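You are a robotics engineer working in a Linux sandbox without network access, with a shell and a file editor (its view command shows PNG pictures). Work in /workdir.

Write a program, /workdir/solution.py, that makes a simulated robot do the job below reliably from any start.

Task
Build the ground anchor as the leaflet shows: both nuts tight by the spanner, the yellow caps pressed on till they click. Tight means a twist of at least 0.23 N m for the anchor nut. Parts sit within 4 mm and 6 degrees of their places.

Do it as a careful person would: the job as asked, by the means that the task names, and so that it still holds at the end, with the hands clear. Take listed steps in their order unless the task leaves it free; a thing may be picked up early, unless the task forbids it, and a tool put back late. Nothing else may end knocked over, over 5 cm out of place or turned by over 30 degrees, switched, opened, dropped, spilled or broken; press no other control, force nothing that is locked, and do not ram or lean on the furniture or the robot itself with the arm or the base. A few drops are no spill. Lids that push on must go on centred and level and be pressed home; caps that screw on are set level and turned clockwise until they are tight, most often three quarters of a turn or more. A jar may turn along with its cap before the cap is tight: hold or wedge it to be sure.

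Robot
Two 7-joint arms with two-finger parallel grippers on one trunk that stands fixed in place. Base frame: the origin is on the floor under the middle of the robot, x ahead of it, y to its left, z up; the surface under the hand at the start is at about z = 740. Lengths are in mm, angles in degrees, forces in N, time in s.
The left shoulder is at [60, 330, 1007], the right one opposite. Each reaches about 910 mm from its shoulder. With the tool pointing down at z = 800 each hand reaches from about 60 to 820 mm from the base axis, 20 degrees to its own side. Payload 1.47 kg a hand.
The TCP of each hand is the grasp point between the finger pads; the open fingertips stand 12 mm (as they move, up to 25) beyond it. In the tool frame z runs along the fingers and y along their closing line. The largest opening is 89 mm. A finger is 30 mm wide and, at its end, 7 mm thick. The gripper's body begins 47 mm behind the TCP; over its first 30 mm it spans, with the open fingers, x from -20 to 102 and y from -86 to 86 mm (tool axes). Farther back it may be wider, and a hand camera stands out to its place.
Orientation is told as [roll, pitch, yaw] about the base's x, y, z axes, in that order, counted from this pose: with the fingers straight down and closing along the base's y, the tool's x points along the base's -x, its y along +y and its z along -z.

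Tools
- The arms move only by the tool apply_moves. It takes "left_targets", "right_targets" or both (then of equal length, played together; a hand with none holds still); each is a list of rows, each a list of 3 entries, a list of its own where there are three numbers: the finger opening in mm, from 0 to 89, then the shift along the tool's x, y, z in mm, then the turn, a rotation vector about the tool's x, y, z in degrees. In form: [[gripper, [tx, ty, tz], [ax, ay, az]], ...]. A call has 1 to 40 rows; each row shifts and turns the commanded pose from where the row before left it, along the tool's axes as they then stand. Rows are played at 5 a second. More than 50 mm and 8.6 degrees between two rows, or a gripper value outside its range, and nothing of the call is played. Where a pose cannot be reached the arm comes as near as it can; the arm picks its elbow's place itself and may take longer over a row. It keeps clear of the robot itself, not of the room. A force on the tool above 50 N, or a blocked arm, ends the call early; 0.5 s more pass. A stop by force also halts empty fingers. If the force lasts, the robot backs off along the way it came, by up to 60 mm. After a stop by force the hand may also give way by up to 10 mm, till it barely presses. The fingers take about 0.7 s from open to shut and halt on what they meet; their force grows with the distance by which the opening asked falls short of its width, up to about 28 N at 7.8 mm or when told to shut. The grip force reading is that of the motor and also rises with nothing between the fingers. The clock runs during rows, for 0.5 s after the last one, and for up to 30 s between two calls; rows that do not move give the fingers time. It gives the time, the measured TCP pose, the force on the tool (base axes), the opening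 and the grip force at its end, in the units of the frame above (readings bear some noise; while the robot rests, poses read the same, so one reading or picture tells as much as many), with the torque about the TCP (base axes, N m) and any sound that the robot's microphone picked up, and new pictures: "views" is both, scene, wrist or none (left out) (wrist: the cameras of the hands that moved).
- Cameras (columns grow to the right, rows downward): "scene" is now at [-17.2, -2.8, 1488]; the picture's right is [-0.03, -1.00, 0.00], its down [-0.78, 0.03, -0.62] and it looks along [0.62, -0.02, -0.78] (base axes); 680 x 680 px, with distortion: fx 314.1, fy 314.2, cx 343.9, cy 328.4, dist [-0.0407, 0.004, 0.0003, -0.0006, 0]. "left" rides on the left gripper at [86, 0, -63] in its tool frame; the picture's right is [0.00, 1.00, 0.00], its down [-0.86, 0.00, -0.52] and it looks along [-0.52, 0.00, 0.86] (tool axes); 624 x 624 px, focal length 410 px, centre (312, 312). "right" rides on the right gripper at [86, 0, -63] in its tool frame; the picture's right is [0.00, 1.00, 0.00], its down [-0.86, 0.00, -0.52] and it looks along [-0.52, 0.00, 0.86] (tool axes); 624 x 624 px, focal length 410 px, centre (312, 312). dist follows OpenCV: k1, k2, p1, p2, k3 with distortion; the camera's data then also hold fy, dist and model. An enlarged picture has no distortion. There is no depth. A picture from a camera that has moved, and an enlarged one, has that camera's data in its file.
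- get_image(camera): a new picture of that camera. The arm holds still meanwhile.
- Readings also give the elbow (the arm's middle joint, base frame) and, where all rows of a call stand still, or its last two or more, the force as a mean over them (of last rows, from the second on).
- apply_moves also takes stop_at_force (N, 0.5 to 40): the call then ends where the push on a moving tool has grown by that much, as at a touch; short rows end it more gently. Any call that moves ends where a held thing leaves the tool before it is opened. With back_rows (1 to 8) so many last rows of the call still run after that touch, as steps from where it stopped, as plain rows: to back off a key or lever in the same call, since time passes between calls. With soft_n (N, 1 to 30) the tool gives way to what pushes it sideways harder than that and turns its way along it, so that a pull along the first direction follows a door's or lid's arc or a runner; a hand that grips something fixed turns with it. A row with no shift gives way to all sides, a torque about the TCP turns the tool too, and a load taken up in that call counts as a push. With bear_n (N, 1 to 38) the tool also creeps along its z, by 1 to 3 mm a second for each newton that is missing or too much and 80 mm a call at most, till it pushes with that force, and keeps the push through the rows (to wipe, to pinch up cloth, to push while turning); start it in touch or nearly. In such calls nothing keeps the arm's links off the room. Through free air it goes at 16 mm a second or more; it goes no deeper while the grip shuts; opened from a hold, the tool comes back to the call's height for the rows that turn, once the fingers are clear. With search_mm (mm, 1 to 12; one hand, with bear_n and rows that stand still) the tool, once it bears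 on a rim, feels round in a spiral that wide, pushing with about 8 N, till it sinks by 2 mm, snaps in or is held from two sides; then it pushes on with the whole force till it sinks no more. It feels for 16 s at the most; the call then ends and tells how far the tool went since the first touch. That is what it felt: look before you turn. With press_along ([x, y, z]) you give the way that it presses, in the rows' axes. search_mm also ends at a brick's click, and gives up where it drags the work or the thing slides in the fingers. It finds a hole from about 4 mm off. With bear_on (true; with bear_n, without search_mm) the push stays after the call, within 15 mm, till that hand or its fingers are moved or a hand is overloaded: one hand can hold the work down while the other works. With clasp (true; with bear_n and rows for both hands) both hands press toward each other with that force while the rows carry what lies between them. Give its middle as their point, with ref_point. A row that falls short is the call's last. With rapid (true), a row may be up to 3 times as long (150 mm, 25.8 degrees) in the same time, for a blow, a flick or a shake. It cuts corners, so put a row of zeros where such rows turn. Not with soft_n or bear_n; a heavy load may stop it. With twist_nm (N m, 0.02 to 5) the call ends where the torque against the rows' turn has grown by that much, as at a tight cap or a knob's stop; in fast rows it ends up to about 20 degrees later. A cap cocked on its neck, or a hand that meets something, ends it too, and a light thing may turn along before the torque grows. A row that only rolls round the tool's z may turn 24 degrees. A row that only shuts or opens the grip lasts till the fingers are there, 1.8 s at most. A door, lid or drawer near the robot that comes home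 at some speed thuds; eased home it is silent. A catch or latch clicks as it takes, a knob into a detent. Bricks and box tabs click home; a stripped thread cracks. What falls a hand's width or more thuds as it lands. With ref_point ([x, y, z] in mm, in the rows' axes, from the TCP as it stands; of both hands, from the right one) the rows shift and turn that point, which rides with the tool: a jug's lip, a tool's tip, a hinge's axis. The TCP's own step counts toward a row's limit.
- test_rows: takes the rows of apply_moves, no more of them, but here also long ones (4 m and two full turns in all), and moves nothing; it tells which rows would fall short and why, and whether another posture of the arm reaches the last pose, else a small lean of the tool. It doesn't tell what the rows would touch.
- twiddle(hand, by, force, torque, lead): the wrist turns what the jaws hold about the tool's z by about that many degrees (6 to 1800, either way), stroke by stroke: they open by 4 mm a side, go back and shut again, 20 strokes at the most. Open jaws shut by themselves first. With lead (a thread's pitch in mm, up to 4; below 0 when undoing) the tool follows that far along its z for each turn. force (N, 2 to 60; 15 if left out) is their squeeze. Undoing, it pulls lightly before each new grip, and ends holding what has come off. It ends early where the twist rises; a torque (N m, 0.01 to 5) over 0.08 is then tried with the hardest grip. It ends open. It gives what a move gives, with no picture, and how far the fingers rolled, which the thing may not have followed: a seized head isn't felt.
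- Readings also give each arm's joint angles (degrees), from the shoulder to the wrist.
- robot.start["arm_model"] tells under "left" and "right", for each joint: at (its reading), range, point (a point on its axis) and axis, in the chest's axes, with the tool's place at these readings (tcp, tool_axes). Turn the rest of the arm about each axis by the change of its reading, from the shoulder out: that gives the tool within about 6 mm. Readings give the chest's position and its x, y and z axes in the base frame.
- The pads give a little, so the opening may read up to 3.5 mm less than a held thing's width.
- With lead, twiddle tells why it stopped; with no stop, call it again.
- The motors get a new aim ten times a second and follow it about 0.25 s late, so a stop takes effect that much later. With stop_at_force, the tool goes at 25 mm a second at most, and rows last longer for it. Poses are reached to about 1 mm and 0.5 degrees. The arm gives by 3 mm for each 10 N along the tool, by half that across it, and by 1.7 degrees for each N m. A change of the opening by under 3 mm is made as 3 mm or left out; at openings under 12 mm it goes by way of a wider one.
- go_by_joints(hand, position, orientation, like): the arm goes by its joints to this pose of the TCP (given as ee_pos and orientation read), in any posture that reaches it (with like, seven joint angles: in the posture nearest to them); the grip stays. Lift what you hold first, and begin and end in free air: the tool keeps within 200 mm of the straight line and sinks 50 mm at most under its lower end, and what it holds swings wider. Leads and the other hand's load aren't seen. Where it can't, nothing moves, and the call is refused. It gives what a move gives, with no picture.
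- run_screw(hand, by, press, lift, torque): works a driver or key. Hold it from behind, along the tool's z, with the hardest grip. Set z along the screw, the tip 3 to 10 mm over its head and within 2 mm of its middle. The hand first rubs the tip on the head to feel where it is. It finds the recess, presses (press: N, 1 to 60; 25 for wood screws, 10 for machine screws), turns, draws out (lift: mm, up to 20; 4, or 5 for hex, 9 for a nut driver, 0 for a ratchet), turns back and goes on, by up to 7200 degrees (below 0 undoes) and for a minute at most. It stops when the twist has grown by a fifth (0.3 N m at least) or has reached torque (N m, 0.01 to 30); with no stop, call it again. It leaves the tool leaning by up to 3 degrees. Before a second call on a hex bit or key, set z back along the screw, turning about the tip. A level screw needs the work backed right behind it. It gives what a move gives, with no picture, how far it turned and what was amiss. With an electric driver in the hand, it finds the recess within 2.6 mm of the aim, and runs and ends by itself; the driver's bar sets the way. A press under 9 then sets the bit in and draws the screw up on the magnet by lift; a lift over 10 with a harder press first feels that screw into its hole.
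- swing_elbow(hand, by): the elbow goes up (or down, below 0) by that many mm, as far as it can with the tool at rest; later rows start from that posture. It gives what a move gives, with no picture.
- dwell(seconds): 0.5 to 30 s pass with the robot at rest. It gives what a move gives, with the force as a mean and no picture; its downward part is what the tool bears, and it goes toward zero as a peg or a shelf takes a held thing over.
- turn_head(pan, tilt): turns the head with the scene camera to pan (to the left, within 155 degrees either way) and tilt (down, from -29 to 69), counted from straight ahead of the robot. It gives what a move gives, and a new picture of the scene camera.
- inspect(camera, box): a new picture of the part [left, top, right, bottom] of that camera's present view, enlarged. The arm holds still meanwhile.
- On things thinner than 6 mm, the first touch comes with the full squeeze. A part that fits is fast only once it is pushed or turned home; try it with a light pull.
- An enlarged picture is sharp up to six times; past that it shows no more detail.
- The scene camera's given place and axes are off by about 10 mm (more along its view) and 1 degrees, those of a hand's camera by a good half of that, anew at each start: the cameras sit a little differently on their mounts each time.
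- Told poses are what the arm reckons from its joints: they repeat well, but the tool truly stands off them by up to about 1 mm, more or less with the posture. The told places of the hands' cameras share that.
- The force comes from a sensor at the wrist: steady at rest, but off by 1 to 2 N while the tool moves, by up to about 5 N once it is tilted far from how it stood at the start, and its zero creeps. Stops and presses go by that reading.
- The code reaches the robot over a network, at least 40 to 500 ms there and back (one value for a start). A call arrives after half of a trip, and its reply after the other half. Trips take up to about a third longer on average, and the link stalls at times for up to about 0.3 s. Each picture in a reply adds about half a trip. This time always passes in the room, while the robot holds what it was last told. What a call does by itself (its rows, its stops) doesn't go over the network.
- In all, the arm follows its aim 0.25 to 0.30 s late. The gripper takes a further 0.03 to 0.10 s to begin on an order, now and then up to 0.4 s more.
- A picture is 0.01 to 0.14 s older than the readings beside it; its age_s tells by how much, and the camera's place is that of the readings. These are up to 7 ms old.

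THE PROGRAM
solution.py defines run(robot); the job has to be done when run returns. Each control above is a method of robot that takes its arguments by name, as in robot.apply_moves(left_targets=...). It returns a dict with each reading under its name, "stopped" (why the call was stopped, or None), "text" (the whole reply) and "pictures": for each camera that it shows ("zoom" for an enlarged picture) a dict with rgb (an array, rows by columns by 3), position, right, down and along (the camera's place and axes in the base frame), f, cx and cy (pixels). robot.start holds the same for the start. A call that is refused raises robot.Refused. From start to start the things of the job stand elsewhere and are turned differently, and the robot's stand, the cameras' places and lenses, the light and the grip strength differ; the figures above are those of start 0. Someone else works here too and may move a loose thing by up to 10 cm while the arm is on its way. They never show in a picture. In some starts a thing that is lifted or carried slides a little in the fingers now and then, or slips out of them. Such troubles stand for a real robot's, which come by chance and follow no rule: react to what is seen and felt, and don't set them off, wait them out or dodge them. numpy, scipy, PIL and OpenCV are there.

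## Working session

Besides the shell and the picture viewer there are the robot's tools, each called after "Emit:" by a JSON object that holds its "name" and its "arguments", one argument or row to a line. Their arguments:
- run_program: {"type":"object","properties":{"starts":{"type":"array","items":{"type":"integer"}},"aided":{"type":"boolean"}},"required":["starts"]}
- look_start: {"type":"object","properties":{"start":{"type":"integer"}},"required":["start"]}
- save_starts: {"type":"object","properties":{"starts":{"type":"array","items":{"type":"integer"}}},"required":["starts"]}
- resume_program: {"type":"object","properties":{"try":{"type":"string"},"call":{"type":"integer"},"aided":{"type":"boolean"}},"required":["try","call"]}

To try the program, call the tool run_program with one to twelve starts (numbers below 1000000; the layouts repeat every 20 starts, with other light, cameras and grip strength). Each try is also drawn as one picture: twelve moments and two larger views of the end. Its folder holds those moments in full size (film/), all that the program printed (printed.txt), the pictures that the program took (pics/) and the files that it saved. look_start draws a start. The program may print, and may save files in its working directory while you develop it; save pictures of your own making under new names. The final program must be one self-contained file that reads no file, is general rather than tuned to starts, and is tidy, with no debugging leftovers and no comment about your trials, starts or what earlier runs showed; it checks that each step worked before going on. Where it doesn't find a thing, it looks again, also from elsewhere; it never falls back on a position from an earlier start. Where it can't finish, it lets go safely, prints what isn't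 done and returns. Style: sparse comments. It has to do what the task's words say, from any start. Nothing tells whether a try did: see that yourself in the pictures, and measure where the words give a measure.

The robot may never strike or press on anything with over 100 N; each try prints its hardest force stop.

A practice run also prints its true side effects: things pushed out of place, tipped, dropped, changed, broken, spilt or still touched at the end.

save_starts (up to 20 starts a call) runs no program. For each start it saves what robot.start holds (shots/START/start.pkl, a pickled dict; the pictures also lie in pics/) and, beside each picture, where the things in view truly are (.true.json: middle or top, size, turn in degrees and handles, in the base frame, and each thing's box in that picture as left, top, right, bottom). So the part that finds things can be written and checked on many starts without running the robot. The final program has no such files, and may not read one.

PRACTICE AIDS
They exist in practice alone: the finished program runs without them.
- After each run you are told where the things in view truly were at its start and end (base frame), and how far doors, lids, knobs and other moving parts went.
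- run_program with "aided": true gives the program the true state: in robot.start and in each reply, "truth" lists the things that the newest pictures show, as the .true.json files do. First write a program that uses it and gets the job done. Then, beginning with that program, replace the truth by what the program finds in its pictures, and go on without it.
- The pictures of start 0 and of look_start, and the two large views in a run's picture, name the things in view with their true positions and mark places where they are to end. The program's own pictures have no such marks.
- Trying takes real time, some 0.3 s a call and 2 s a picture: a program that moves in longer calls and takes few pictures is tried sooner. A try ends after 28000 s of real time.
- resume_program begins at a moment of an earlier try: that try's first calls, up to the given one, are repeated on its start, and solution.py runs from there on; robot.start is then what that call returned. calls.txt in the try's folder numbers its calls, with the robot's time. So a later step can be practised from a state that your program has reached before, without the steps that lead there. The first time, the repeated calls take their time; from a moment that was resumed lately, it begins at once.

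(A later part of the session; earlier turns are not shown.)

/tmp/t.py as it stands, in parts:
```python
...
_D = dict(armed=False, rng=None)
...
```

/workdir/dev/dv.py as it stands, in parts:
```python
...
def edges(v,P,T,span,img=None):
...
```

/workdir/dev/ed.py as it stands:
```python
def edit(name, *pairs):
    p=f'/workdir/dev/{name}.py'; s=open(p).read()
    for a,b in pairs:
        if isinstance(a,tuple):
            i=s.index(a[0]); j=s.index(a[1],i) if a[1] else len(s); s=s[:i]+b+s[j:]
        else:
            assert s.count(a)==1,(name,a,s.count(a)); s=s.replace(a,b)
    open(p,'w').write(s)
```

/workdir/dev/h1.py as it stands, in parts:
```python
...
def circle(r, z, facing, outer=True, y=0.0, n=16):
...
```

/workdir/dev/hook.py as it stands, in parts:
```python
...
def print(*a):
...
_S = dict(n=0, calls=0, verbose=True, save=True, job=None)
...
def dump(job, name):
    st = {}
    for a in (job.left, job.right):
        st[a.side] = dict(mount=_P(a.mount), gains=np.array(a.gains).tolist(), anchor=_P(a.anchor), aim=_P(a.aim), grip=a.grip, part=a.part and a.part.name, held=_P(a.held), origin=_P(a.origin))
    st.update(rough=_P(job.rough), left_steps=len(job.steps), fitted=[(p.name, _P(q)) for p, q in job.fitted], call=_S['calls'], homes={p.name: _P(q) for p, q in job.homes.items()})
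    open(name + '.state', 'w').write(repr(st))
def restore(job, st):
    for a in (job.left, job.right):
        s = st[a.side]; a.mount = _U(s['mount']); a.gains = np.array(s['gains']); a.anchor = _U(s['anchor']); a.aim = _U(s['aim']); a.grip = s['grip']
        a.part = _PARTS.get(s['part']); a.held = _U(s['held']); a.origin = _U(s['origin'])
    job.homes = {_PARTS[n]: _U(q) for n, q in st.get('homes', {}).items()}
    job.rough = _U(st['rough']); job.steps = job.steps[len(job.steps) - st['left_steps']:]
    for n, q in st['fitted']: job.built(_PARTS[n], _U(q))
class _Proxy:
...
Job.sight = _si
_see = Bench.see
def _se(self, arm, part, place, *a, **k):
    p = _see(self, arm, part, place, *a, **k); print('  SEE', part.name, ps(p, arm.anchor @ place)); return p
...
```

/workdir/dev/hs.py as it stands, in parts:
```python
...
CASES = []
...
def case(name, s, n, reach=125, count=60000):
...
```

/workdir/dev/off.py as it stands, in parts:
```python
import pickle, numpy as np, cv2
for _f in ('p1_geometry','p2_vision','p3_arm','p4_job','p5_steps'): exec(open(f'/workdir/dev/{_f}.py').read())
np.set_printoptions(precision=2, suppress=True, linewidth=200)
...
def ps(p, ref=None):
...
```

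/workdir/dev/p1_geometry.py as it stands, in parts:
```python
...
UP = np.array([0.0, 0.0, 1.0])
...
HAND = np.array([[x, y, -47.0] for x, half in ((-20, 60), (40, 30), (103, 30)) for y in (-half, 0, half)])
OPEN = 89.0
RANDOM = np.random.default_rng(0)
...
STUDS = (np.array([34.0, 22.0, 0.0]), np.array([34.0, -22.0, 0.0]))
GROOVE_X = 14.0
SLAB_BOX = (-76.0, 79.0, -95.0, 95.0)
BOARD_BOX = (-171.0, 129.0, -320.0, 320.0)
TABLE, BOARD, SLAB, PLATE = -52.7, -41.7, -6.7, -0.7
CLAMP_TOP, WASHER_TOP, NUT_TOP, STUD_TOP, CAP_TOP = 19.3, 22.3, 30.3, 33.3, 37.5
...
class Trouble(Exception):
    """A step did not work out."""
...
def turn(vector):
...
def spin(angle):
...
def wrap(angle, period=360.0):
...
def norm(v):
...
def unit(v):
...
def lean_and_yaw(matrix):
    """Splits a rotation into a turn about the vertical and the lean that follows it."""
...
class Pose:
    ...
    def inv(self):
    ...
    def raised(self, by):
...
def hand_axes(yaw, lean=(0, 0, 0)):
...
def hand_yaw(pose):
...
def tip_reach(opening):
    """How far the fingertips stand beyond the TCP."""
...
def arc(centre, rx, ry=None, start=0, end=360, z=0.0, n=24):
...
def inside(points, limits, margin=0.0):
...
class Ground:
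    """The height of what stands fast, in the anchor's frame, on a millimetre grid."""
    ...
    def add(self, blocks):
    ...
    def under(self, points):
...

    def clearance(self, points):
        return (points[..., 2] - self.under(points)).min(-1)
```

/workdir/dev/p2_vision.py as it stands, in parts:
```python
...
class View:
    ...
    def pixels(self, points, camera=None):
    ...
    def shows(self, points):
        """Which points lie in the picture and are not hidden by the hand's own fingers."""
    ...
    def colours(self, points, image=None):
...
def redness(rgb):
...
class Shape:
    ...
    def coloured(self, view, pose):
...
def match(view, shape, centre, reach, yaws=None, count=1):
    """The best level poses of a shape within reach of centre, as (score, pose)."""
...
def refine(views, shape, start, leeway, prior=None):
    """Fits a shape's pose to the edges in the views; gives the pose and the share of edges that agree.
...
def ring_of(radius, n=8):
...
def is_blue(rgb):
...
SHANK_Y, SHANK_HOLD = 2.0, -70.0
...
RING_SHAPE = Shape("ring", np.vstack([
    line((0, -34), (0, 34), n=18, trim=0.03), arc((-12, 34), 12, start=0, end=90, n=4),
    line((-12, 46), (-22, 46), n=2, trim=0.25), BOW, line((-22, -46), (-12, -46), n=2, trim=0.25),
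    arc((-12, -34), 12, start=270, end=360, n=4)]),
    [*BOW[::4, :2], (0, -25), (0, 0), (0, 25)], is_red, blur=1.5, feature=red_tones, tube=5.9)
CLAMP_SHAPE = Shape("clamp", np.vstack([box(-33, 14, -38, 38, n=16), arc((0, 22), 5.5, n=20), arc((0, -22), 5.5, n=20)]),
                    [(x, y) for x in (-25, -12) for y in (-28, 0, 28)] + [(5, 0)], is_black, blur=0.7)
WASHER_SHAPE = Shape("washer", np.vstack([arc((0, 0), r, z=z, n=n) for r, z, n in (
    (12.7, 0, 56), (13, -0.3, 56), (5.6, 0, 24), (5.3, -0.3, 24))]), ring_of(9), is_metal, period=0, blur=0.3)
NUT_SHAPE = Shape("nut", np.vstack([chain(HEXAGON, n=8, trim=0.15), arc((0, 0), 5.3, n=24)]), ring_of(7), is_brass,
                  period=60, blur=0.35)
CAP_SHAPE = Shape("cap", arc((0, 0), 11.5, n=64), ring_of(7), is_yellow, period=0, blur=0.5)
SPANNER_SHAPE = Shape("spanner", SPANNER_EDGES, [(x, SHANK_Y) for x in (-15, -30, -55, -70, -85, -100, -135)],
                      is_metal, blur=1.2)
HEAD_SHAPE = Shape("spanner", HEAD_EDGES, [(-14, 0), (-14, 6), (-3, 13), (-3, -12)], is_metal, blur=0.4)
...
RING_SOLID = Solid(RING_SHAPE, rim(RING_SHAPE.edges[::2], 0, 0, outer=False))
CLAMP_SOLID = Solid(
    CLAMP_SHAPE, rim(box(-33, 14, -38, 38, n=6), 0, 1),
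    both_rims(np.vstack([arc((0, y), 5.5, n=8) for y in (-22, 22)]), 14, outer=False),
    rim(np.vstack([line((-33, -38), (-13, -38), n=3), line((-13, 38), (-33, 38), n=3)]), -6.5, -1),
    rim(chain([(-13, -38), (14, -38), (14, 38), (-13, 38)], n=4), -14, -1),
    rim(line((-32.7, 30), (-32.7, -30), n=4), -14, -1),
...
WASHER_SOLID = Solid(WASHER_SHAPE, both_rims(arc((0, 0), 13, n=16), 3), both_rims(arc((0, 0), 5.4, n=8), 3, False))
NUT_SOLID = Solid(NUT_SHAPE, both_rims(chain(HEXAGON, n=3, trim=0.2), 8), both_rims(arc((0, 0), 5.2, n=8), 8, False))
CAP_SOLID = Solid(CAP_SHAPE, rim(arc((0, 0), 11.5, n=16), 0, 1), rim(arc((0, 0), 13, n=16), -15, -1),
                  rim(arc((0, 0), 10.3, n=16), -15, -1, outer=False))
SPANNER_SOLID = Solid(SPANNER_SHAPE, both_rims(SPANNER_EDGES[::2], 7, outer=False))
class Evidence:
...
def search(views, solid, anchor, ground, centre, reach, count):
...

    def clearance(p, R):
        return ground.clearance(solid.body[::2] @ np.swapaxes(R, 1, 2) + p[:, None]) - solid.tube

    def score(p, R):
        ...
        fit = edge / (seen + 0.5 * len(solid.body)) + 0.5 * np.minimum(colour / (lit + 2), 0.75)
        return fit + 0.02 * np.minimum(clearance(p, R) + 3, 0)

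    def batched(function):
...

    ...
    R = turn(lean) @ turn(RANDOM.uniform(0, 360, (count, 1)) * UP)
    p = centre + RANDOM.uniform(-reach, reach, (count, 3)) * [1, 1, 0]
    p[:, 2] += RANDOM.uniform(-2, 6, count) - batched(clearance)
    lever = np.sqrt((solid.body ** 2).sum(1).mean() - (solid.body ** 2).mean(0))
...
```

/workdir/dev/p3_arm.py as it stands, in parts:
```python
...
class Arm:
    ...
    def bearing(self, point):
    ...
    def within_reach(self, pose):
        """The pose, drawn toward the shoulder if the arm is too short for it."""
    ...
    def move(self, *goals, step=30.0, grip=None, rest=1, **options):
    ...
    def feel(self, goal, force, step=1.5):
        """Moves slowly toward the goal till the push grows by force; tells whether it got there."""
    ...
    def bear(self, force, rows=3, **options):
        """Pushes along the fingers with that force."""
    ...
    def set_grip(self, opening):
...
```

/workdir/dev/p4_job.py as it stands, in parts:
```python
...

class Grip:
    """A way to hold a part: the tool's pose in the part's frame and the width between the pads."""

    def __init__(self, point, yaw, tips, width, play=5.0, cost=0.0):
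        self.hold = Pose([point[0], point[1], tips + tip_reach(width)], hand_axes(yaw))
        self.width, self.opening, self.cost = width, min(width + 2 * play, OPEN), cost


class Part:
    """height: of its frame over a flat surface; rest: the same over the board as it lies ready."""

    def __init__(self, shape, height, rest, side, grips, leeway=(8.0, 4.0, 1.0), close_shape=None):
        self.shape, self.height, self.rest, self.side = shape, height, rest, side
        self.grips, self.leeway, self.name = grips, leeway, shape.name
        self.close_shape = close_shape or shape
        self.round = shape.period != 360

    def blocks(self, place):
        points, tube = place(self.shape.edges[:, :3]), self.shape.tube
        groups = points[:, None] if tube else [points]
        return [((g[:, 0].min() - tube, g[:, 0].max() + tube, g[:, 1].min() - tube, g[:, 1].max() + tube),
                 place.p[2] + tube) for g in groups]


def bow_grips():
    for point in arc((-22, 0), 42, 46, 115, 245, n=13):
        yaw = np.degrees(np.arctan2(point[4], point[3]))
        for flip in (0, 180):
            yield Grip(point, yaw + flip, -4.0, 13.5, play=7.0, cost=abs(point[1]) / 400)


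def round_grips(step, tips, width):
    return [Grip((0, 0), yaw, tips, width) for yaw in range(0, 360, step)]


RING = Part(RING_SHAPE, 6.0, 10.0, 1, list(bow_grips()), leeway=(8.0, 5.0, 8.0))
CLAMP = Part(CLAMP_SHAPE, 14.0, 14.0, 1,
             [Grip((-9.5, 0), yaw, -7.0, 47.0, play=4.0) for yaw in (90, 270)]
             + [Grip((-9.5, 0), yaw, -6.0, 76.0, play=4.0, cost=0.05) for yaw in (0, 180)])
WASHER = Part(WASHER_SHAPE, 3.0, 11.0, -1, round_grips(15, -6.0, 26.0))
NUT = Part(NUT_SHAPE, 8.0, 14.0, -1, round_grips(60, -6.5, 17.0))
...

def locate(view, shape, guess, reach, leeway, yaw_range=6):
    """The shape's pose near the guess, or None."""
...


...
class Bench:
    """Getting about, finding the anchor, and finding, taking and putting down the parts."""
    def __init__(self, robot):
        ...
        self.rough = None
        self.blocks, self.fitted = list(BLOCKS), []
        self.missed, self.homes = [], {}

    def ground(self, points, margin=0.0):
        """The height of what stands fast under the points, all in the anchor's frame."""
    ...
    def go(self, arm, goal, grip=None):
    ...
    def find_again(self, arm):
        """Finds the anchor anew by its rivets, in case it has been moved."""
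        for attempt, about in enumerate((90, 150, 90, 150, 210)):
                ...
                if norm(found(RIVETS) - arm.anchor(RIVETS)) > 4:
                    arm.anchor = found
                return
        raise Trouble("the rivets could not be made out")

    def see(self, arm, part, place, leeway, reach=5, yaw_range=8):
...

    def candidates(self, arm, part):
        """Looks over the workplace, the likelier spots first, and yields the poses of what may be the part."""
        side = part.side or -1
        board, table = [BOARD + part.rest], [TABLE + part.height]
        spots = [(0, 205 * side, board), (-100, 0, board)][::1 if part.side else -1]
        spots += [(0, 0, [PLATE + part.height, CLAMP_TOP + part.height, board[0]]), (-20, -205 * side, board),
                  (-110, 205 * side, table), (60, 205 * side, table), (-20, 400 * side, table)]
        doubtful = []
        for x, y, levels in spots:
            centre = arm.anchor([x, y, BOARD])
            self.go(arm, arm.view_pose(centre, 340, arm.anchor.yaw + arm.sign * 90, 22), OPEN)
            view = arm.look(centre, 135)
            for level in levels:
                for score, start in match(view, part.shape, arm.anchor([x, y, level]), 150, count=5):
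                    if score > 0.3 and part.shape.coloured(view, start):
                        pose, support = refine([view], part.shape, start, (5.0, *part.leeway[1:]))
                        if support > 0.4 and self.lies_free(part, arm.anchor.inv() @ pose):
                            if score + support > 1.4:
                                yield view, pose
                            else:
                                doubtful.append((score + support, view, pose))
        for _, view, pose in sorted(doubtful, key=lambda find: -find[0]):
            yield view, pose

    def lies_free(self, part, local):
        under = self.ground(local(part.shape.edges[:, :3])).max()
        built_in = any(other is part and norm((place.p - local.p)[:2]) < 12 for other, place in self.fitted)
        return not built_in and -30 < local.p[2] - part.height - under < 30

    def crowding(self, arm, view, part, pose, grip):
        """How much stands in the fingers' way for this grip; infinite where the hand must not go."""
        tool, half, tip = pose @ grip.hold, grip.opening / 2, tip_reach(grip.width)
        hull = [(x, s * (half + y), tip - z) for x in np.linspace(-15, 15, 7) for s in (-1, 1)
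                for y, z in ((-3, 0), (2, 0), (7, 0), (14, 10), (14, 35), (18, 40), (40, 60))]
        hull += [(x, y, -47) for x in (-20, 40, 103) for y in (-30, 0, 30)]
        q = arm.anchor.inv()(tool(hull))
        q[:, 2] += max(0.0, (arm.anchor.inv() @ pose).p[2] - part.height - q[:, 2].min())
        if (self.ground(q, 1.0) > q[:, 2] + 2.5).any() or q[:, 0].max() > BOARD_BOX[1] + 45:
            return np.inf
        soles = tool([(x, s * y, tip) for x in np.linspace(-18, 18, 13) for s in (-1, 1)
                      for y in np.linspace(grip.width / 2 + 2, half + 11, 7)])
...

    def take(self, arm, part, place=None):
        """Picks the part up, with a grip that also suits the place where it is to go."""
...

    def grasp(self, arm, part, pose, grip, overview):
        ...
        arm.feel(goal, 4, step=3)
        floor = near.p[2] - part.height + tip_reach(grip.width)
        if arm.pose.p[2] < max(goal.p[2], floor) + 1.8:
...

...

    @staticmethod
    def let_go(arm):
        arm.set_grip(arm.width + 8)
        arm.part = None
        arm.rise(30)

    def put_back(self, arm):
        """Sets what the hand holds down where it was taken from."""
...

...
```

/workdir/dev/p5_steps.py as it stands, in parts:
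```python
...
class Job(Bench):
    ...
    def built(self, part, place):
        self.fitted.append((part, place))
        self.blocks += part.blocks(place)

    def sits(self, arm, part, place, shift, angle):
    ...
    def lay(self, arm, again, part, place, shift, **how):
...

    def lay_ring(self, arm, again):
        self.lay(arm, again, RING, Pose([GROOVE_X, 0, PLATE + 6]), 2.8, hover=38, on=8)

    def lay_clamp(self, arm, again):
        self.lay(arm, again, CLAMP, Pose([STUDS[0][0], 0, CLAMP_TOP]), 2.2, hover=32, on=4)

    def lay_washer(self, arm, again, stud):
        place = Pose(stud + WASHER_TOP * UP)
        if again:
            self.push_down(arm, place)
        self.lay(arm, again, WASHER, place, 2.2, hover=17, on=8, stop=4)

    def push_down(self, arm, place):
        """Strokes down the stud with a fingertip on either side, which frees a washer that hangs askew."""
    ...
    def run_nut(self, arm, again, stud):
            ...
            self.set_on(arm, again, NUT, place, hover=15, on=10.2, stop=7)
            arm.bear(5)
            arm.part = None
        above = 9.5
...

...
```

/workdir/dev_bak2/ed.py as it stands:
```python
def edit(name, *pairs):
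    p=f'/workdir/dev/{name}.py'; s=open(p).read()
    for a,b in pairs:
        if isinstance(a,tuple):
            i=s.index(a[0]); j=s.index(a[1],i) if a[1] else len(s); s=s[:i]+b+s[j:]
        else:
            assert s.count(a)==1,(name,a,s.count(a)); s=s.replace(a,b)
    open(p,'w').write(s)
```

View /tmp/m.png

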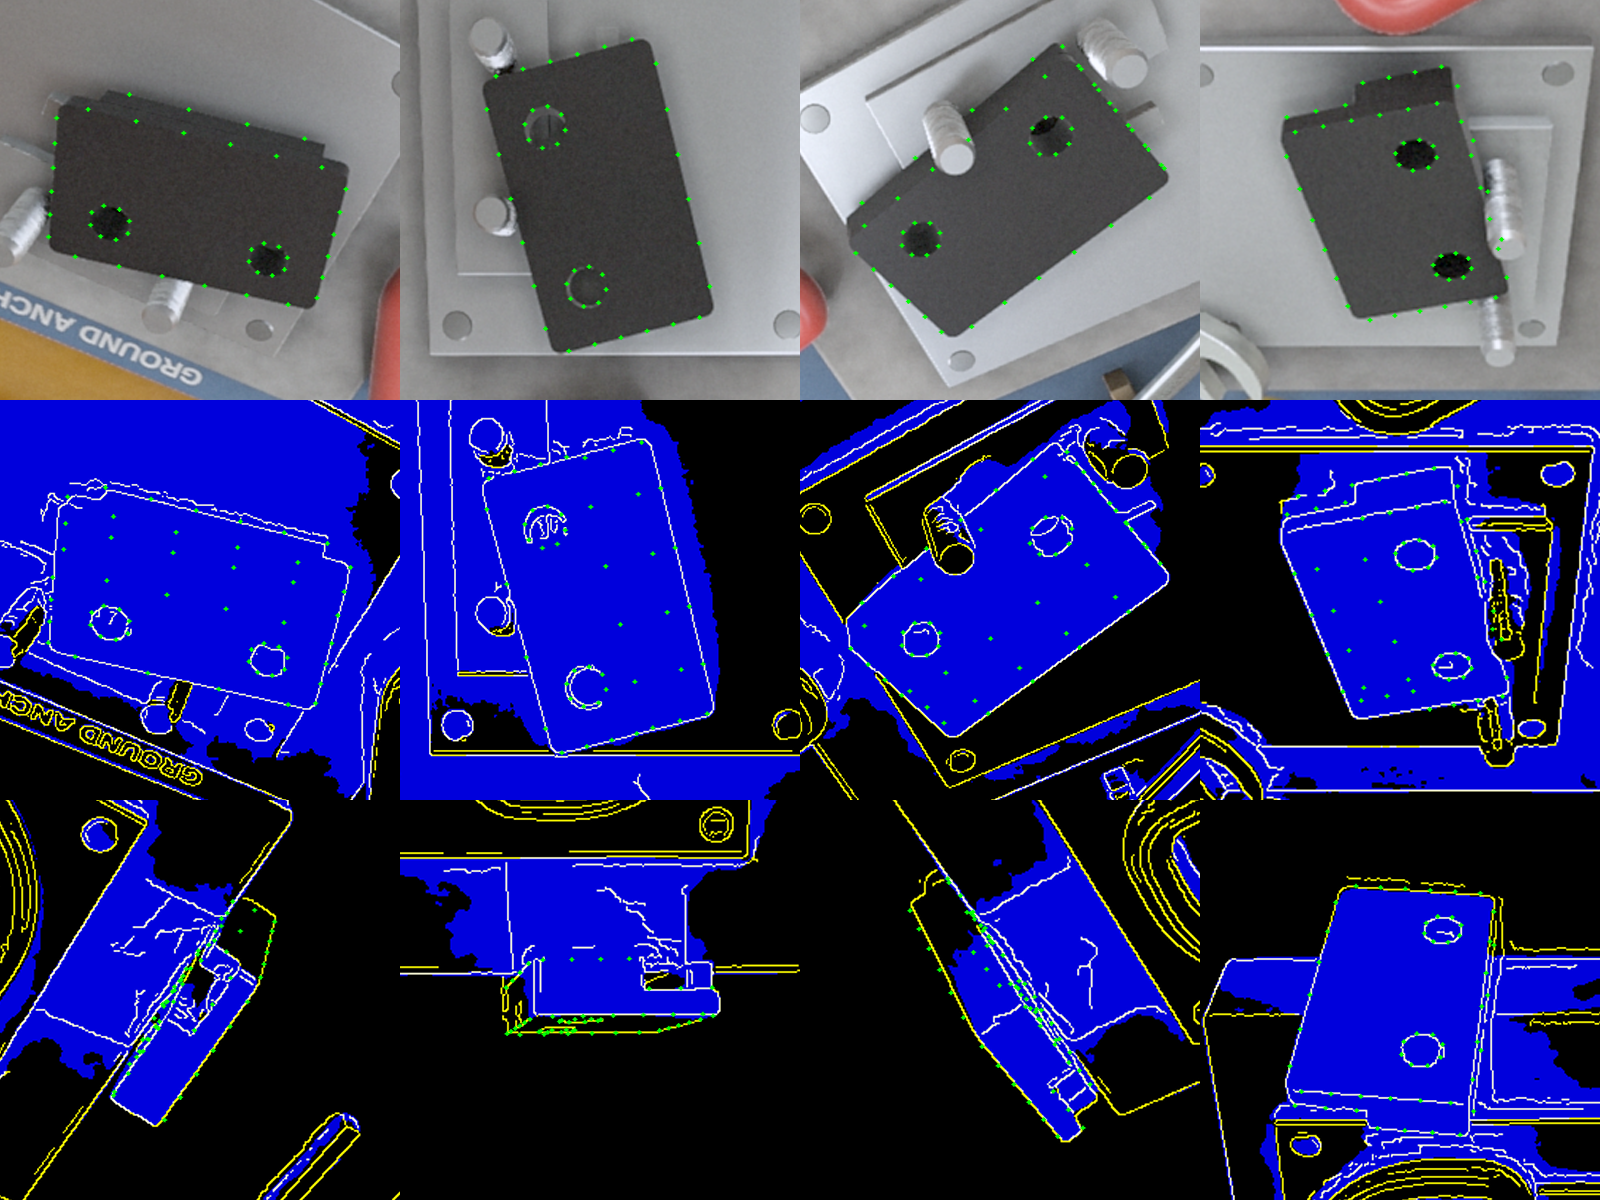

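```bash
cd /workdir; cat > /tmp/e.py <<'E'
exec(open('dev/ed.py').read())
edit('p1_geometry',
(("    def clearance(self, points):", None), '''    def clearances(self, points):
        return points[..., 2] - self.under(points)
'''))
edit('p2_vision',
('''    def clearance(p, R):
        return ground.clearance(solid.body[::2]''', '''    def clearances(p, R):
        return ground.clearances(solid.body[::2]'''),
("fit + 0.02 * np.minimum(clearance(p, R) + 3, 0)", "fit - 0.5 * (clearances(p, R) < -3).mean(1)"),
("- batched(clearance)", "- np.quantile(batched(clearances), 0.04, axis=1)"))
edit('p4_job',
(("class Grip:", "def locate"), '''class Grip:
    """A way to hold a part: the tool's pose in the part's frame and the width between the pads."""

    def __init__(self, point, yaw, tips, width, play=5.0, cost=0.0, run=0.0):
        """run: how far from the point the part may be taken as well, along the pads."""
        self.tip, self.opening = tip_reach(width), min(width + 2 * play, OPEN)
        self.hold = Pose([point[0], point[1], tips + self.tip], hand_axes(yaw))
        self.width, self.cost, self.run = width, cost, run
        section = ((-3, 0), (2, 0), (7, 0), (0, 10), (14, 10), (0, 22), (14, 22), (14, 35), (18, 40), (40, 60))
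        self.fingers = np.array([(x, side * (self.opening / 2 + y), self.tip - z)
                                 for y, z in section for x in np.linspace(-15, 15, 7) for side in (-1, 1)])
        self.hull = np.vstack([self.fingers, HAND])


class Part:
    """height: of its frame over a flat surface; rest: the same over the board as it lies ready."""

    def __init__(self, shape, solid, height, rest, side, grips, leeway=(8.0, 4.0, 1.0), close_shape=None):
        self.shape, self.solid, self.height, self.rest, self.side = shape, solid, height, rest, side
        self.grips, self.leeway, self.name = grips, leeway, shape.name
        self.close_shape = close_shape or shape
        self.round = shape.period != 360
        self.reversible = shape in (RING_SHAPE, WASHER_SHAPE, NUT_SHAPE)

    def blocks(self, place):
        points, tube = place(self.shape.edges[:, :3]), self.shape.tube
        groups = points[:, None] if tube else [points]
        return [((g[:, 0].min() - tube, g[:, 0].max() + tube, g[:, 1].min() - tube, g[:, 1].max() + tube),
                 place.p[2] + tube) for g in groups]


def bow_grips():
    for point in arc((-22, 0), 42, 46, 115, 245, n=13):
        yaw = np.degrees(np.arctan2(point[4], point[3]))
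        for flip in (0, 180):
            yield Grip(point, yaw + flip, -4.0, 13.5, play=7.0, cost=abs(point[1]) / 400)


def round_grips(step, tips, width):
    return [Grip((0, 0), yaw, tips, width) for yaw in range(0, 360, step)]


RING = Part(RING_SHAPE, RING_SOLID, 6.0, 10.0, 1, list(bow_grips()), leeway=(8.0, 5.0, 8.0))
CLAMP = Part(CLAMP_SHAPE, CLAMP_SOLID, 14.0, 14.0, 1,
             [Grip((-9.5, 0), yaw, -7.0, 47.0, play=4.0, run=26.0) for yaw in (90, 270)]
             + [Grip((-9.5, 0), yaw, -6.0, 76.0, play=4.0, cost=0.05, run=14.0) for yaw in (0, 180)])
WASHER = Part(WASHER_SHAPE, WASHER_SOLID, 3.0, 11.0, -1, round_grips(15, -6.0, 26.0))
NUT = Part(NUT_SHAPE, NUT_SOLID, 8.0, 14.0, -1, round_grips(60, -6.5, 17.0))
CAP = Part(CAP_SHAPE, CAP_SOLID, 15.0, 15.0, -1, round_grips(15, -9.0, 26.0))
SPANNER = Part(SPANNER_SHAPE, SPANNER_SOLID, 7.0, 17.0, 0, [Grip((SHANK_HOLD, SHANK_Y), 180, -8.5, 13.5, run=40.0)],
               close_shape=HEAD_SHAPE)


def makeshift_grips(part, pose, ground, count):
    """Random holds on a part that lies askew, as (cost, grip, tool, pitch), all in the anchor's frame.

    pitch: how the hand is to lean when it sets the part down, so that this comes as near to upright as it can.
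    """
    solid = part.solid
    for _ in range(count):
        grip = part.grips[RANDOM.integers(len(part.grips))]
        run, rise, aside, lean, turned = RANDOM.uniform(-1, 1, 5) * [grip.run, part.height / 4 - 0.7, 12, 42, 30]
        depth, skew, turned = RANDOM.uniform(1.2, 14), RANDOM.normal(0, 12), turned * part.round
        pads = pose @ Pose([*grip.hold.p[:2], solid.middle[2]], spin(turned) @ grip.hold.R)
        across = pads.R @ turn([skew, 0, 0])[:, 1] * RANDOM.choice([-1, 1])
        level = unit(np.cross(UP, across))
        axes = np.stack([level, across, np.cross(level, across)], 1) @ turn([0, lean, 0])
        tool = Pose(pads([run, 0, rise]) + axes @ [aside, 0, depth - grip.tip], axes)
        hull = tool(grip.hull)
        if -axes[2, 2] < 0.72 or ground.clearances(hull).min() < 0 or hull[:, 0].max() > BOARD_BOX[1] + 35:
            continue
        held = tool.inv() @ pose
        body = solid.points(held)
        beside = inside(np.abs(body), (-1, 16, grip.opening / 2 - 1, 60), solid.tube) & (body[:, 2] < grip.tip + 2)
        if beside.any() or body[:, 2].min() < -42 + solid.tube:
            continue
        upright = np.degrees(np.arctan2(held.R[0, 2], -held.R[2, 2]))
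        upright = wrap(upright - 25, 180 if part.reversible else 360) + 25
        pitch = np.clip(upright, -20, 70)
        vertical = hand_axes(0, [0, pitch, 0])[2]
        drop = max(0.0, (body @ vertical).min() - solid.tube - (grip.hull @ vertical).min())
        pinched = np.mean([ground.clearances(hull + 3 * way).min() < 0 for way in ring_of(1, 4) @ np.eye(2, 3)])
        cost = (abs(upright - pitch) + 0.15 * np.degrees(np.arccos(-axes[2, 2])) + 0.1 * abs(pitch) + 2 * drop
                + 0.8 * abs(skew) + 0.3 * abs(run) + 0.7 * abs(aside) + 25 / depth + 20 * pinched
                + 0.3 * abs(turned) * (part is NUT) + 100 * grip.cost)
        yield cost, grip, tool, pitch


'''),
(("        self.blocks, self.fitted = list", "    def go("), '''        self.ground, self.fitted = Ground(), []
        self.missed, self.homes, self.last_held = [], {}, {}

'''),
(("    def candidates(", "    def take("), '''    def candidates(self, arm, part):
        """Yields (view, pose) for the part lying level: where it was last held, where it lies ready, or elsewhere."""
        home = (0, 205 * part.side) if part.side else (-100, 0)
        if part in self.last_held:
            yield from self.strays(arm, part, self.last_held[part])
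        centre = arm.anchor([*home, BOARD])
        view = self.view(arm, centre, 135, 340, 90, 22)
        finds = []
        for score, start in match(view, part.shape, centre + part.rest * UP, 150, count=5):
            if score > 0.3 and part.shape.coloured(view, start):
                pose, support = refine([view], part.shape, start, (5.0, *part.leeway[1:]))
                if support > 0.4:
                    finds.append((score + support, pose))
        for _, pose in sorted(finds, key=lambda find: -find[0]):
            yield view, pose
        yield from self.strays(arm, part, home)
        for y in (0, 190, -130, 360):
            for x in (-100, 60):
                yield from self.strays(arm, part, (x, arm.sign * y))

    def hunt(self, arm, part, centre, reach):
        """Looks for the part in any pose round centre, from four sides. Works in the anchor's frame."""
        point, wide = arm.anchor(centre), reach > 60
        radius = reach + (10 if wide else part.solid.radius)
        distance = 300 if wide else 160 + radius
        ahead = arm.sign * (arm.bearing(point) - arm.anchor.yaw)
        views = [self.view(arm, point, radius, distance + 2 * pitch, ahead + about, pitch)
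                 for about, pitch in ((300, 0), (180, 0), (60, 0), (120, 22))]
        finds = []
        for score, pose in search(views, part.solid, arm.anchor, self.ground, centre, reach, 90000 if wide else 45000):
            middle = pose(part.solid.middle)
            if score > (0.55 if wide else 0.68) and not any(
                    other is part and norm((place(part.solid.middle) - middle)[:2]) < 10 for other, place in self.fitted):
                flipped = part.reversible and pose.tilt > 90
                finds.append(pose.turned(180 * pose.R[:, 0], middle) if flipped else pose)
        return views, finds

    def strays(self, arm, part, spot):
        """Yields (view, pose) for what is found of the part round the spot, after laying it out if need be."""
        for pose in self.hunt(arm, part, np.array([*spot, BOARD + 15]), 125)[1]:
            middle = pose(part.solid.middle)
            for _ in range(6):
                views, finds = self.hunt(arm, part, middle, 28)
                if not finds:
                    break
                pose = finds[0]
                middle = pose(part.solid.middle)
                if pose.tilt < (7 if part.round else 3) and pose.p[2] < BOARD + part.rest + 4:
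                    yield views[-1], arm.anchor @ pose.turned(-lean_and_yaw(pose.R)[0], middle)
                middle = self.lay_out(arm, part, pose, views)

    def clear_spot(self, arm, part):
        """The emptiest bit of the board on the arm's side, in the anchor's frame."""
        view = self.view(arm, arm.anchor([-30, 205 * arm.sign, BOARD]), 200, 360, 90, 22)
        x, y = np.mgrid[-230:190:2.0, 40:380:2.0]
        points = np.stack([x, arm.sign * y, np.full_like(x, BOARD)], -1)
        free = np.float32(is_blue(view.colours(arm.anchor(points))) & view.shows(arm.anchor(points)))
        room = cv2.GaussianBlur(free, (0, 0), 10 + part.solid.radius / 8)
        return points[np.unravel_index(room.argmax(), room.shape)]

    def makeshift(self, arm, part, pose, views):
        """The best hold on a part that lies askew, as (grip, tool, pitch)."""
        best = np.inf, None
        for cost, grip, tool, pitch in makeshift_grips(part, pose, self.ground, 20000):
            if cost > best[0]:
                continue
            off_slab = ~inside(tool(grip.fingers), SLAB_BOX)
            tool = arm.anchor @ tool
            if abs(arm.roll(tool)) < 150 and norm(arm.within_reach(tool).p - tool.p) < 10:
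                free = np.any([is_blue(view.colours(tool(grip.fingers))) for view in views], 0)
                cost += 150 * np.mean(off_slab & ~free) + 30 * self.misses(tool)
                best = min(best, (cost, (grip, tool, pitch)), key=lambda option: option[0])
        if best[1] is None:
            raise Trouble(f"the {part.name} lies where the fingers cannot take it")
        return best[1]

    def lay_out(self, arm, part, pose, views):
        """Moves a part that lies askew or in the way to a clear spot; tells where to look for it next."""
        grip, tool, pitch = self.makeshift(arm, part, pose, views)
        spot = self.clear_spot(arm, part)
        self.go(arm, tool @ Pose([0, 0, -65]), grip.opening)
        arm.feel(tool, 4, step=4)
        if norm(arm.pose.p - tool.p) < 4:
            arm.set_grip(0)
            held = arm.pose.inv() @ arm.anchor @ pose
            if arm.width > 1.5 and arm.feel(arm.aim.raised(20), 12, step=4):
                arm.part, arm.held, arm.origin = part, held, arm.anchor @ pose
                yaw = arm.anchor.yaw + arm.sign * 90
                goal = Pose(R=hand_axes(yaw, spin(yaw) @ [0, pitch, 0]))
                lowest = part.solid.points(goal @ held)[:, 2].min() - part.solid.tube
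                goal.p = arm.anchor(spot) - [*(goal @ held)(part.solid.middle)[:2], lowest]
                arm.rise(90)
                self.go(arm, goal.raised(140))
                arm.move(goal.raised(30))
                arm.feel(goal.raised(-15), 3, step=3)
                self.let_go(arm, 14)
                return spot + part.solid.radius / 3 * UP
            arm.set_grip(grip.opening)
        self.missed.append(tool)
        arm.move(arm.aim @ Pose([0, 0, -65]), step=10)
        return pose(part.solid.middle)

    def misses(self, tool):
        """How often a grip like this one has failed."""
        return sum(norm(tool.p - old.p) < 15 and abs(wrap(hand_yaw(tool) - hand_yaw(old), 180)) < 25
                   for old in self.missed)

    def crowding(self, arm, view, part, pose, grip):
        """How much stands in the fingers' way for this grip; infinite where the hand must not go."""
        tool = pose @ grip.hold
        hull = arm.anchor.inv()(tool(grip.hull))
        hull[:, 2] += max(0.0, (arm.anchor.inv() @ pose).p[2] - part.height - hull[:, 2].min())
        if self.ground.clearances(hull).min() < -2.5 or hull[:, 0].max() > BOARD_BOX[1] + 45:
            return np.inf
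        soles = tool([(x, side * y, grip.tip) for x in np.linspace(-18, 18, 13) for side in (-1, 1)
                      for y in np.linspace(grip.width / 2 + 2, grip.opening / 2 + 11, 7)])
        rgb = view.colours(soles)
        other = ~is_blue(rgb)
        if part is RING:
            other &= redness(rgb) < 0.05
        return 4 * float(other.mean()) + max(0.0, hull[:, 0].max() - BOARD_BOX[1]) / 400

    def choose_grip(self, arm, view, part, pose, place):
        best = np.inf, None
        for grip in part.grips:
            tool = pose @ grip.hold
            roll = max(abs(arm.roll(at @ grip.hold)) for at in ([pose, arm.anchor @ place] if place else [pose]))
            if roll < 160 and norm(arm.within_reach(tool).p - tool.p) < 25:
                cost = grip.cost + (roll / 200) ** 4 / 4 + self.misses(tool) + self.crowding(arm, view, part, pose, grip)
                best = min(best, (cost, grip), key=lambda option: option[0])
        return best[1]

'''),
("floor = near.p[2] - part.height + tip_reach(grip.width)", "floor = near.p[2] - part.height + grip.tip"),
(("    @staticmethod\n    def let_go", "    def put_back"), '''    def part_with(self, arm):
        self.last_held[arm.part] = (arm.anchor.inv() @ arm.pose @ arm.held)(arm.part.solid.middle)[:2]
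        arm.part = None

    def let_go(self, arm, by=8):
        arm.set_grip(arm.width + by)
        self.part_with(arm)
        arm.move(arm.aim @ Pose([0, 0, -30]), step=8, rest=0)

'''),
("""< 8:
            arm.part = None""", """< 8:
            self.part_with(arm)"""),
('''        """Finds the anchor anew by its rivets, in case it has been moved."""''', '''        """Finds the anchor anew by its rivets, in case it has been moved; a fallen part may hide them."""'''),
("""                    arm.anchor = found
                return
        raise Trouble("the rivets could not be made out")
""", """                    arm.anchor = found
                return
"""),
)
edit('p5_steps',
("""        self.blocks += part.blocks(place)
""", """        self.ground.add(part.blocks(place))
        self.last_held.pop(part, None)
"""),
(("    def lay_ring", "    def lay_washer"), '''    def lay_ring(self, arm, again):
        self.lay(arm, again, RING, Pose([GROOVE_X, 0, PLATE + 6]), 2.8, hover=38, on=8)

    def lay_clamp(self, arm, again):
        place = Pose([STUDS[0][0], 0, CLAMP_TOP])
        if CLAMP in self.last_held and not self.sits(arm, CLAMP, place, 2.2, 4):
            # a clamp that has fallen may have knocked the ring out of its groove
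            next(self.strays(arm, CLAMP, self.last_held[CLAMP]), None)
            self.ground, self.fitted = Ground(), []
            self.lay_ring(arm, again)
        self.lay(arm, again, CLAMP, place, 2.2, hover=32, on=4)

'''),
("""            arm.bear(5)
            arm.part = None""", """            arm.bear(5)
            self.part_with(arm)"""),
)
edit('hook',
("_see = Bench.see\n", '''_search = search
def search(views, solid, anchor, ground, centre, reach, count):
    f = _search(views, solid, anchor, ground, centre, reach, count)
    print('!' if _S.get('loud') else ' ', 'HUNT v%d' % views[0].n, np.round(centre).astype(int).tolist(), reach, ' ; '.join('%.2f %s t%.0f' % (sc, np.round(p(solid.middle)).astype(int).tolist(), p.tilt) for sc, p in f[:3]))
    for v in views[1::2]:
        im = np.ascontiguousarray(np.clip(255 * (v.image / 255) ** .7, 0, 255).astype(np.uint8))
        for (sc, p), col in zip(f, [(0, 255, 0), (255, 0, 255), (255, 255, 0)]):
            P = anchor @ p; e = P.inv()(v.camera.p) - solid.body - solid.middle
            for u in v.pixels(solid.points(P)[np.maximum(*((e * n).sum(1) for n in solid.normals)) >= 0]): cv2.circle(im, tuple(np.round(u * 8).astype(int).tolist()), 14, col, -1, cv2.LINE_AA, 3)
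        cv2.putText(im, f'v{v.n}', (5, 22), 0, .8, (255, 255, 0), 2); cv2.imwrite(f"o{v.n:03d}.jpg", im[:, :, ::-1])
    return f
_mk = Bench.makeshift
def _m(self, arm, part, pose, views):
    dump(self, 'm%d' % _S['n'])
    grip, tool, pitch = r = _mk(self, arm, part, pose, views)
    print('!' if _S.get('loud') else ' ', 'MAKESHIFT', part.name, ps(pose), 'w', grip.width, 'tool', ps(arm.anchor.inv() @ tool), 'pitch %.0f' % pitch, 'call', _S['calls']); return r
Bench.makeshift = _m
_see = Bench.see
'''),
("homes={p.name: _P(q) for p, q in job.homes.items()})", "homes={p.name: _P(q) for p, q in job.homes.items()}, last={p.name: list(map(float, q)) for p, q in job.last_held.items()})"),
("    job.rough = _U(", "    job.last_held = {_PARTS[n]: q for n, q in st.get('last', {}).items()}\n    job.rough = _U("),
("    for n, q in st['fitted']: job.built(_PARTS[n], _U(q))", "    last = dict(job.last_held)\n    for n, q in st['fitted']: job.built(_PARTS[n], _U(q))\n    job.last_held = last"),
)
E
python3 /tmp/e.py; export OMP_NUM_THREADS=1; (python3 dev/hs.py spanner ring > /tmp/a.txt 2>&1 &  python3 dev/hs.py clamp washer nut cap > /tmp/b.txt 2>&1; wait); cat /tmp/a.txt /tmp/b.txt | cut -c1-100
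```

```text
spanner 21 t9 0.81 [-100.  -14.  -14.] tilt 22 ; 0.56 [ 12. -92.  -0.] tilt 82
ring 21 t6 0.85 [ 26. 119. -16.] tilt 36
spanner 22 t8 0.79 [-94.  -8. -10.] tilt 30 ; 0.59 [49. 57.  4.] tilt 59
ring 22 t6 0.80 [-17.  -2.   6.] tilt 0 ; 0.57 [ 13. -19.  41.] tilt 93
spanner 24 t8 0.81 [-95.  -3. -10.] tilt 20 ; 0.58 [-41. -65.   6.] tilt 95 ; 0.58 [ 27. -62.   9.] 
ring 24 t7 0.87 [ 11. 131. -16.] tilt 154
spanner 29 t9 0.71 [-139.  -16.  -15.] tilt 47 ; 0.60 [ 34. -65.  10.] tilt 86 ; 0.55 [18. 87. -1.] 
ring 29 t7 0.88 [19. 67. 17.] tilt 29
spanner 32 t9 0.75 [-60.  12.  15.] tilt 5 ; 0.61 [ 28. -65.   9.] tilt 94 ; 0.56 [54.  3. 12.] tilt
ring 32 t7 0.77 [ 3. 74.  4.] tilt 170
spanner 20 t9 0.81 [-115.  -18.  -17.] tilt 19 ; 0.61 [ 38. -65.  14.] tilt 85 ; 0.58 [61. 19. 44.] 
spanner 25 t10 0.82 [-87.  19.  -8.] tilt 23 ; 0.59 [ 29. -72.  74.] tilt 95 ; 0.58 [ 24. -65.   8.]
spanner 26 t12 0.80 [-83.  20.  -7.] tilt 24 ; 0.60 [14. 87.  0.] tilt 127 ; 0.58 [ 20. -65.  12.] t
spanner 39 t10 0.79 [-86.  -0.  -2.] tilt 26 ; 0.57 [ 43. -65.   7.] tilt 95 ; 0.57 [-9. 14. 56.] ti
spanner 35 t11 0.74 [-73.   7.   4.] tilt 32 ; 0.57 [ 43. -86.  44.] tilt 82 ; 0.57 [-44. -60.   7.]
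clamp 21 t7 0.77 [ 6. 18. 12.] tilt 0 ; 0.57 [21. 50. 22.] tilt 77 ; 0.53 [20. 22. 39.] tilt 95
clamp 22 t7 0.83 [-16. 110. -11.] tilt 44 ; 0.52 [-5. 90. 27.] tilt 52
clamp 24 t7 0.79 [19. 15. 25.] tilt 68 ; 0.56 [13.  2. 59.] tilt 84 ; 0.55 [ 63. -30.  23.] tilt 75
clamp 29 t7 0.79 [-51.   6.   7.] tilt 179
clamp 32 t7 0.70 [-30.  -1.   8.] tilt 5 ; 0.53 [ -4. -35.   7.] tilt 7 ; 0.51 [-25.  -5.  47.] tilt
clamp 20 t7 0.71 [-19. 102.  -4.] tilt 73 ; 0.56 [-10.  79.  17.] tilt 70
clamp 25 t7 0.80 [-25. 156. -35.] tilt 179
clamp 26 t7 0.81 [-35. 119. -35.] tilt 1 ; 0.56 [-22. 124.  -7.] tilt 63
clamp 39 t7 0.84 [ 7. 80.  8.] tilt 21
clamp 35 t7 0.71 [ 6. 35. 19.] tilt 1 ; 0.49 [-127.    9.   -1.] tilt 90
washer 28 t6 0.85 [  55. -149.  -41.] tilt 2 ; 0.79 [109.   8. -42.] tilt 3 ; 0.63 [-0. -3. 15.] til
nut 28 t6 0.87 [ 46. -85.  -2.] tilt 2 ; 0.83 [  12. -109.  -39.] tilt 179 ; 0.68 [  69. -165.  -38.
cap 28 t6 0.80 [   4. -179.  -29.] tilt 122 ; 0.80 [  25. -152.  -33.] tilt 178
washer 36 t6 0.85 [  50. -119.  -40.] tilt 179 ; 0.79 [118.  24. -40.] tilt 178 ; 0.64 [57. 28.  9.]
nut 36 t7 0.86 [  10. -157.  -34.] tilt 26 ; 0.85 [28. -4. 24.] tilt 2 ; 0.69 [  69. -165.  -38.] ti
cap 36 t8 0.79 [ -16. -114.  -34.] tilt 2 ; 0.59 [ -12. -106.  -27.] tilt 80 ; 0.54 [ -14. -114.  -1
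```

```bash
cd /workdir; sed -i 's/last_held/last_seen/g' dev/p4_job.py dev/p5_steps.py dev/hook.py; python3 - <<'E'
exec(open('dev/ed.py').read())
edit('p4_job',("""                middle = pose(part.solid.middle)
                if pose.tilt <""","""                middle = pose(part.solid.middle)
                self.last_seen[part] = middle[:2]
                if pose.tilt <"""),
("where it was last held, where", "where it was last seen, where"))
E
cat > dev/t2.py <<'E'


_S['loud'] = True
_take = Job.take
def _t(self, arm, part, place=None):
    had = arm.part is part
    _take(self, arm, part, place)
    n = 11 - len(self.steps)
    if n in _D['plan'] and (not had or n == 8):
        _D['plan'].remove(n); _D['armed'] = True
Job.take = _t
_run2 = run
def run(robot):
    seed = int(abs(robot.start['left_ee_pos'][1]) * 10); r = _D['rng'] = np.random.default_rng(seed + SALT)
    _D['plan'] = PLAN(r); print('! plan', _D['plan'])
    _run2(robot)
E
(cat dev/dropper.py dev/t2.py; echo "SALT=1; PLAN=lambda r: [[0, 6], [1, 8], [2, 9], [4, 10], [1, 3], [9, 6]][r.integers(6)]") > /tmp/t.py; dev/mk.sh - /tmp/t.py
cat > /tmp/c.py <<'E'
exec(open('dev/hs.py').read().split("if __name__")[0])
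PA=dict(ring=RING,clamp=CLAMP,washer=WASHER,nut=NUT,cap=CAP,spanner=SPANNER)
for name,s,n in CASES:
    if name in sys.argv and s in (21,24,29,20,25,26,28,36):
        V,A,f=case(name,s,n,count=40000)
        for sc,P in f[:2]:
            if sc<.68: continue
            t=time.time(); L=sorted(makeshift_grips(PA[name],P,G,20000),key=lambda o:o[0])
            print('   ',len(L),'t%.0f'%(time.time()-t),*[f'{c:.0f} w{g.width} {ps(T)} p{p:.0f}' for c,g,T,p in L[:1]])
E
export OMP_NUM_THREADS=1; (python3 /tmp/c.py spanner ring cap > /tmp/a.txt 2>&1 &  python3 /tmp/c.py clamp washer nut > /tmp/b.txt 2>&1; wait); cat /tmp/a.txt /tmp/b.txt | cut -c1-90
```

```text
spanner 21 t9 0.81 [-100.  -14.  -14.] tilt 21
    5467 t4 15 w13.5 [-114.30 -5.33 3.26 | -0.0 -21.1 y136.8] p-1
ring 21 t7 0.85 [ 25. 120. -16.] tilt 36
    320 t3 28 w13.5 [-12.11 139.63 -2.86 | -41.2 -3.9 y-113.0] p-3
spanner 24 t9 0.80 [-94.  -3. -10.] tilt 19 ; 0.59 [ 34. -65.  16.] tilt 95 ; 0.56 [-42. -
    5840 t4 16 w13.5 [-107.52 0.57 6.87 | -1.2 -20.1 y163.7] p1
ring 24 t7 0.88 [ 11. 131. -16.] tilt 154
    838 t3 15 w13.5 [-23.17 143.38 -1.05 | -28.3 -8.4 y-93.6] p-1
spanner 29 t8 0.71 [-140.  -16.  -15.] tilt 47 ; 0.61 [-200.  103.   -4.] tilt 42 ; 0.58 [
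    5180 t3 17 w13.5 [-146.32 -28.14 2.22 | 37.8 -18.0 y0.8] p3
ring 29 t7 0.88 [19. 67. 17.] tilt 29
    1407 t3 18 w13.5 [-15.31 82.01 33.01 | -31.0 -6.0 y-92.4] p-2
spanner 20 t8 0.80 [-115.  -18.  -17.] tilt 18 ; 0.62 [ 42. -65.   3.] tilt 86 ; 0.58 [33.
    9341 t4 13 w13.5 [-116.30 -16.51 3.15 | -6.5 -12.7 y-41.8] p2
spanner 25 t8 0.82 [-87.  19.  -8.] tilt 24 ; 0.58 [ 29. -92.   0.] tilt 82 ; 0.58 [54.  8
    3388 t3 18 w13.5 [-99.04 21.13 11.47 | -4.1 -27.3 y-144.4] p1
spanner 26 t8 0.80 [-83.  20.  -7.] tilt 24 ; 0.59 [ 37. -92.   1.] tilt 98 ; 0.58 [23. 92
    2658 t3 21 w13.5 [-93.96 21.29 13.58 | 0.2 -27.7 y31.3] p-4
cap 28 t5 0.80 [  26. -152.  -33.] tilt 178 ; 0.78 [   4. -179.  -29.] tilt 122
    2021 t2 108 w26.0 [33.66 -155.63 -12.12 | 6.8 15.1 y156.2] p70
    1443 t2 57 w26.0 [7.67 -173.16 -9.42 | -11.5 8.9 y-105.3] p70
cap 36 t5 0.81 [ -16. -114.  -33.] tilt 1 ; 0.56 [ -15. -113.  -23.] tilt 51
    134 t2 5 w26.0 [-15.67 -115.13 -13.04 | 1.1 0.1 y86.9] p-1
clamp 21 t8 0.76 [ 6. 18. 12.] tilt 1 ; 0.56 [15. 50. 22.] tilt 77
    554 t3 15 w76.0 [-6.15 15.09 23.08 | -1.7 0.6 y14.1] p1
clamp 24 t7 0.79 [19. 15. 25.] tilt 67 ; 0.54 [ 29. -24.  37.] tilt 85
    3232 t3 23 w76.0 [9.01 14.42 33.44 | 0.5 1.0 y2.6] p68
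clamp 29 t7 0.80 [-51.   6.   7.] tilt 179 ; 0.52 [-30.  15.  28.] tilt 59
    2648 t3 94 w47.0 [-47.34 -3.55 26.79 | 36.2 14.5 y113.0] p70
clamp 20 t8 0.71 [-19. 102.  -4.] tilt 73 ; 0.55 [-9. 78. 19.] tilt 70
    3251 t3 20 w47.0 [-19.65 115.95 9.75 | -1.8 -6.1 y-91.9] p70
clamp 25 t7 0.80 [-25. 156. -35.] tilt 179
    558 t2 107 w47.0 [-31.90 183.58 -11.49 | -36.6 -9.7 y-76.9] p70
clamp 26 t7 0.83 [-35. 119. -35.] tilt 0 ; 0.55 [-21. 123.  -5.] tilt 63
    179 t2 13 w76.0 [-34.54 128.00 -23.46 | -3.2 0.0 y-89.7] p-4
washer 28 t5 0.85 [  55. -149.  -41.] tilt 179 ; 0.79 [109.   8. -42.] tilt 1 ; 0.62 [-38.
    0 t2
    0 t2
nut 28 t5 0.88 [ 46. -85.  -2.] tilt 1 ; 0.83 [  12. -109.  -38.] tilt 2 ; 0.67 [  69. -16
    195 t2 12 w17.0 [46.26 -84.14 20.33 | -4.3 1.2 y-92.3] p-4
    2 t2 31 w17.0 [12.87 -118.09 -14.59 | 2.6 2.9 y88.8] p-3
washer 36 t5 0.85 [  50. -119.  -40.] tilt 180 ; 0.79 [118.  24. -40.] tilt 5 ; 0.63 [-13.
    0 t2
    0 t2
nut 36 t6 0.86 [  10. -157.  -34.] tilt 26 ; 0.84 [28. -4. 23.] tilt 178 ; 0.69 [  69. -16
    583 t2 22 w17.0 [14.65 -153.77 -11.56 | -2.4 8.6 y51.1] p-18
    1724 t2 16 w17.0 [28.50 -7.08 44.34 | 1.6 -0.3 y-75.8] p-1
```

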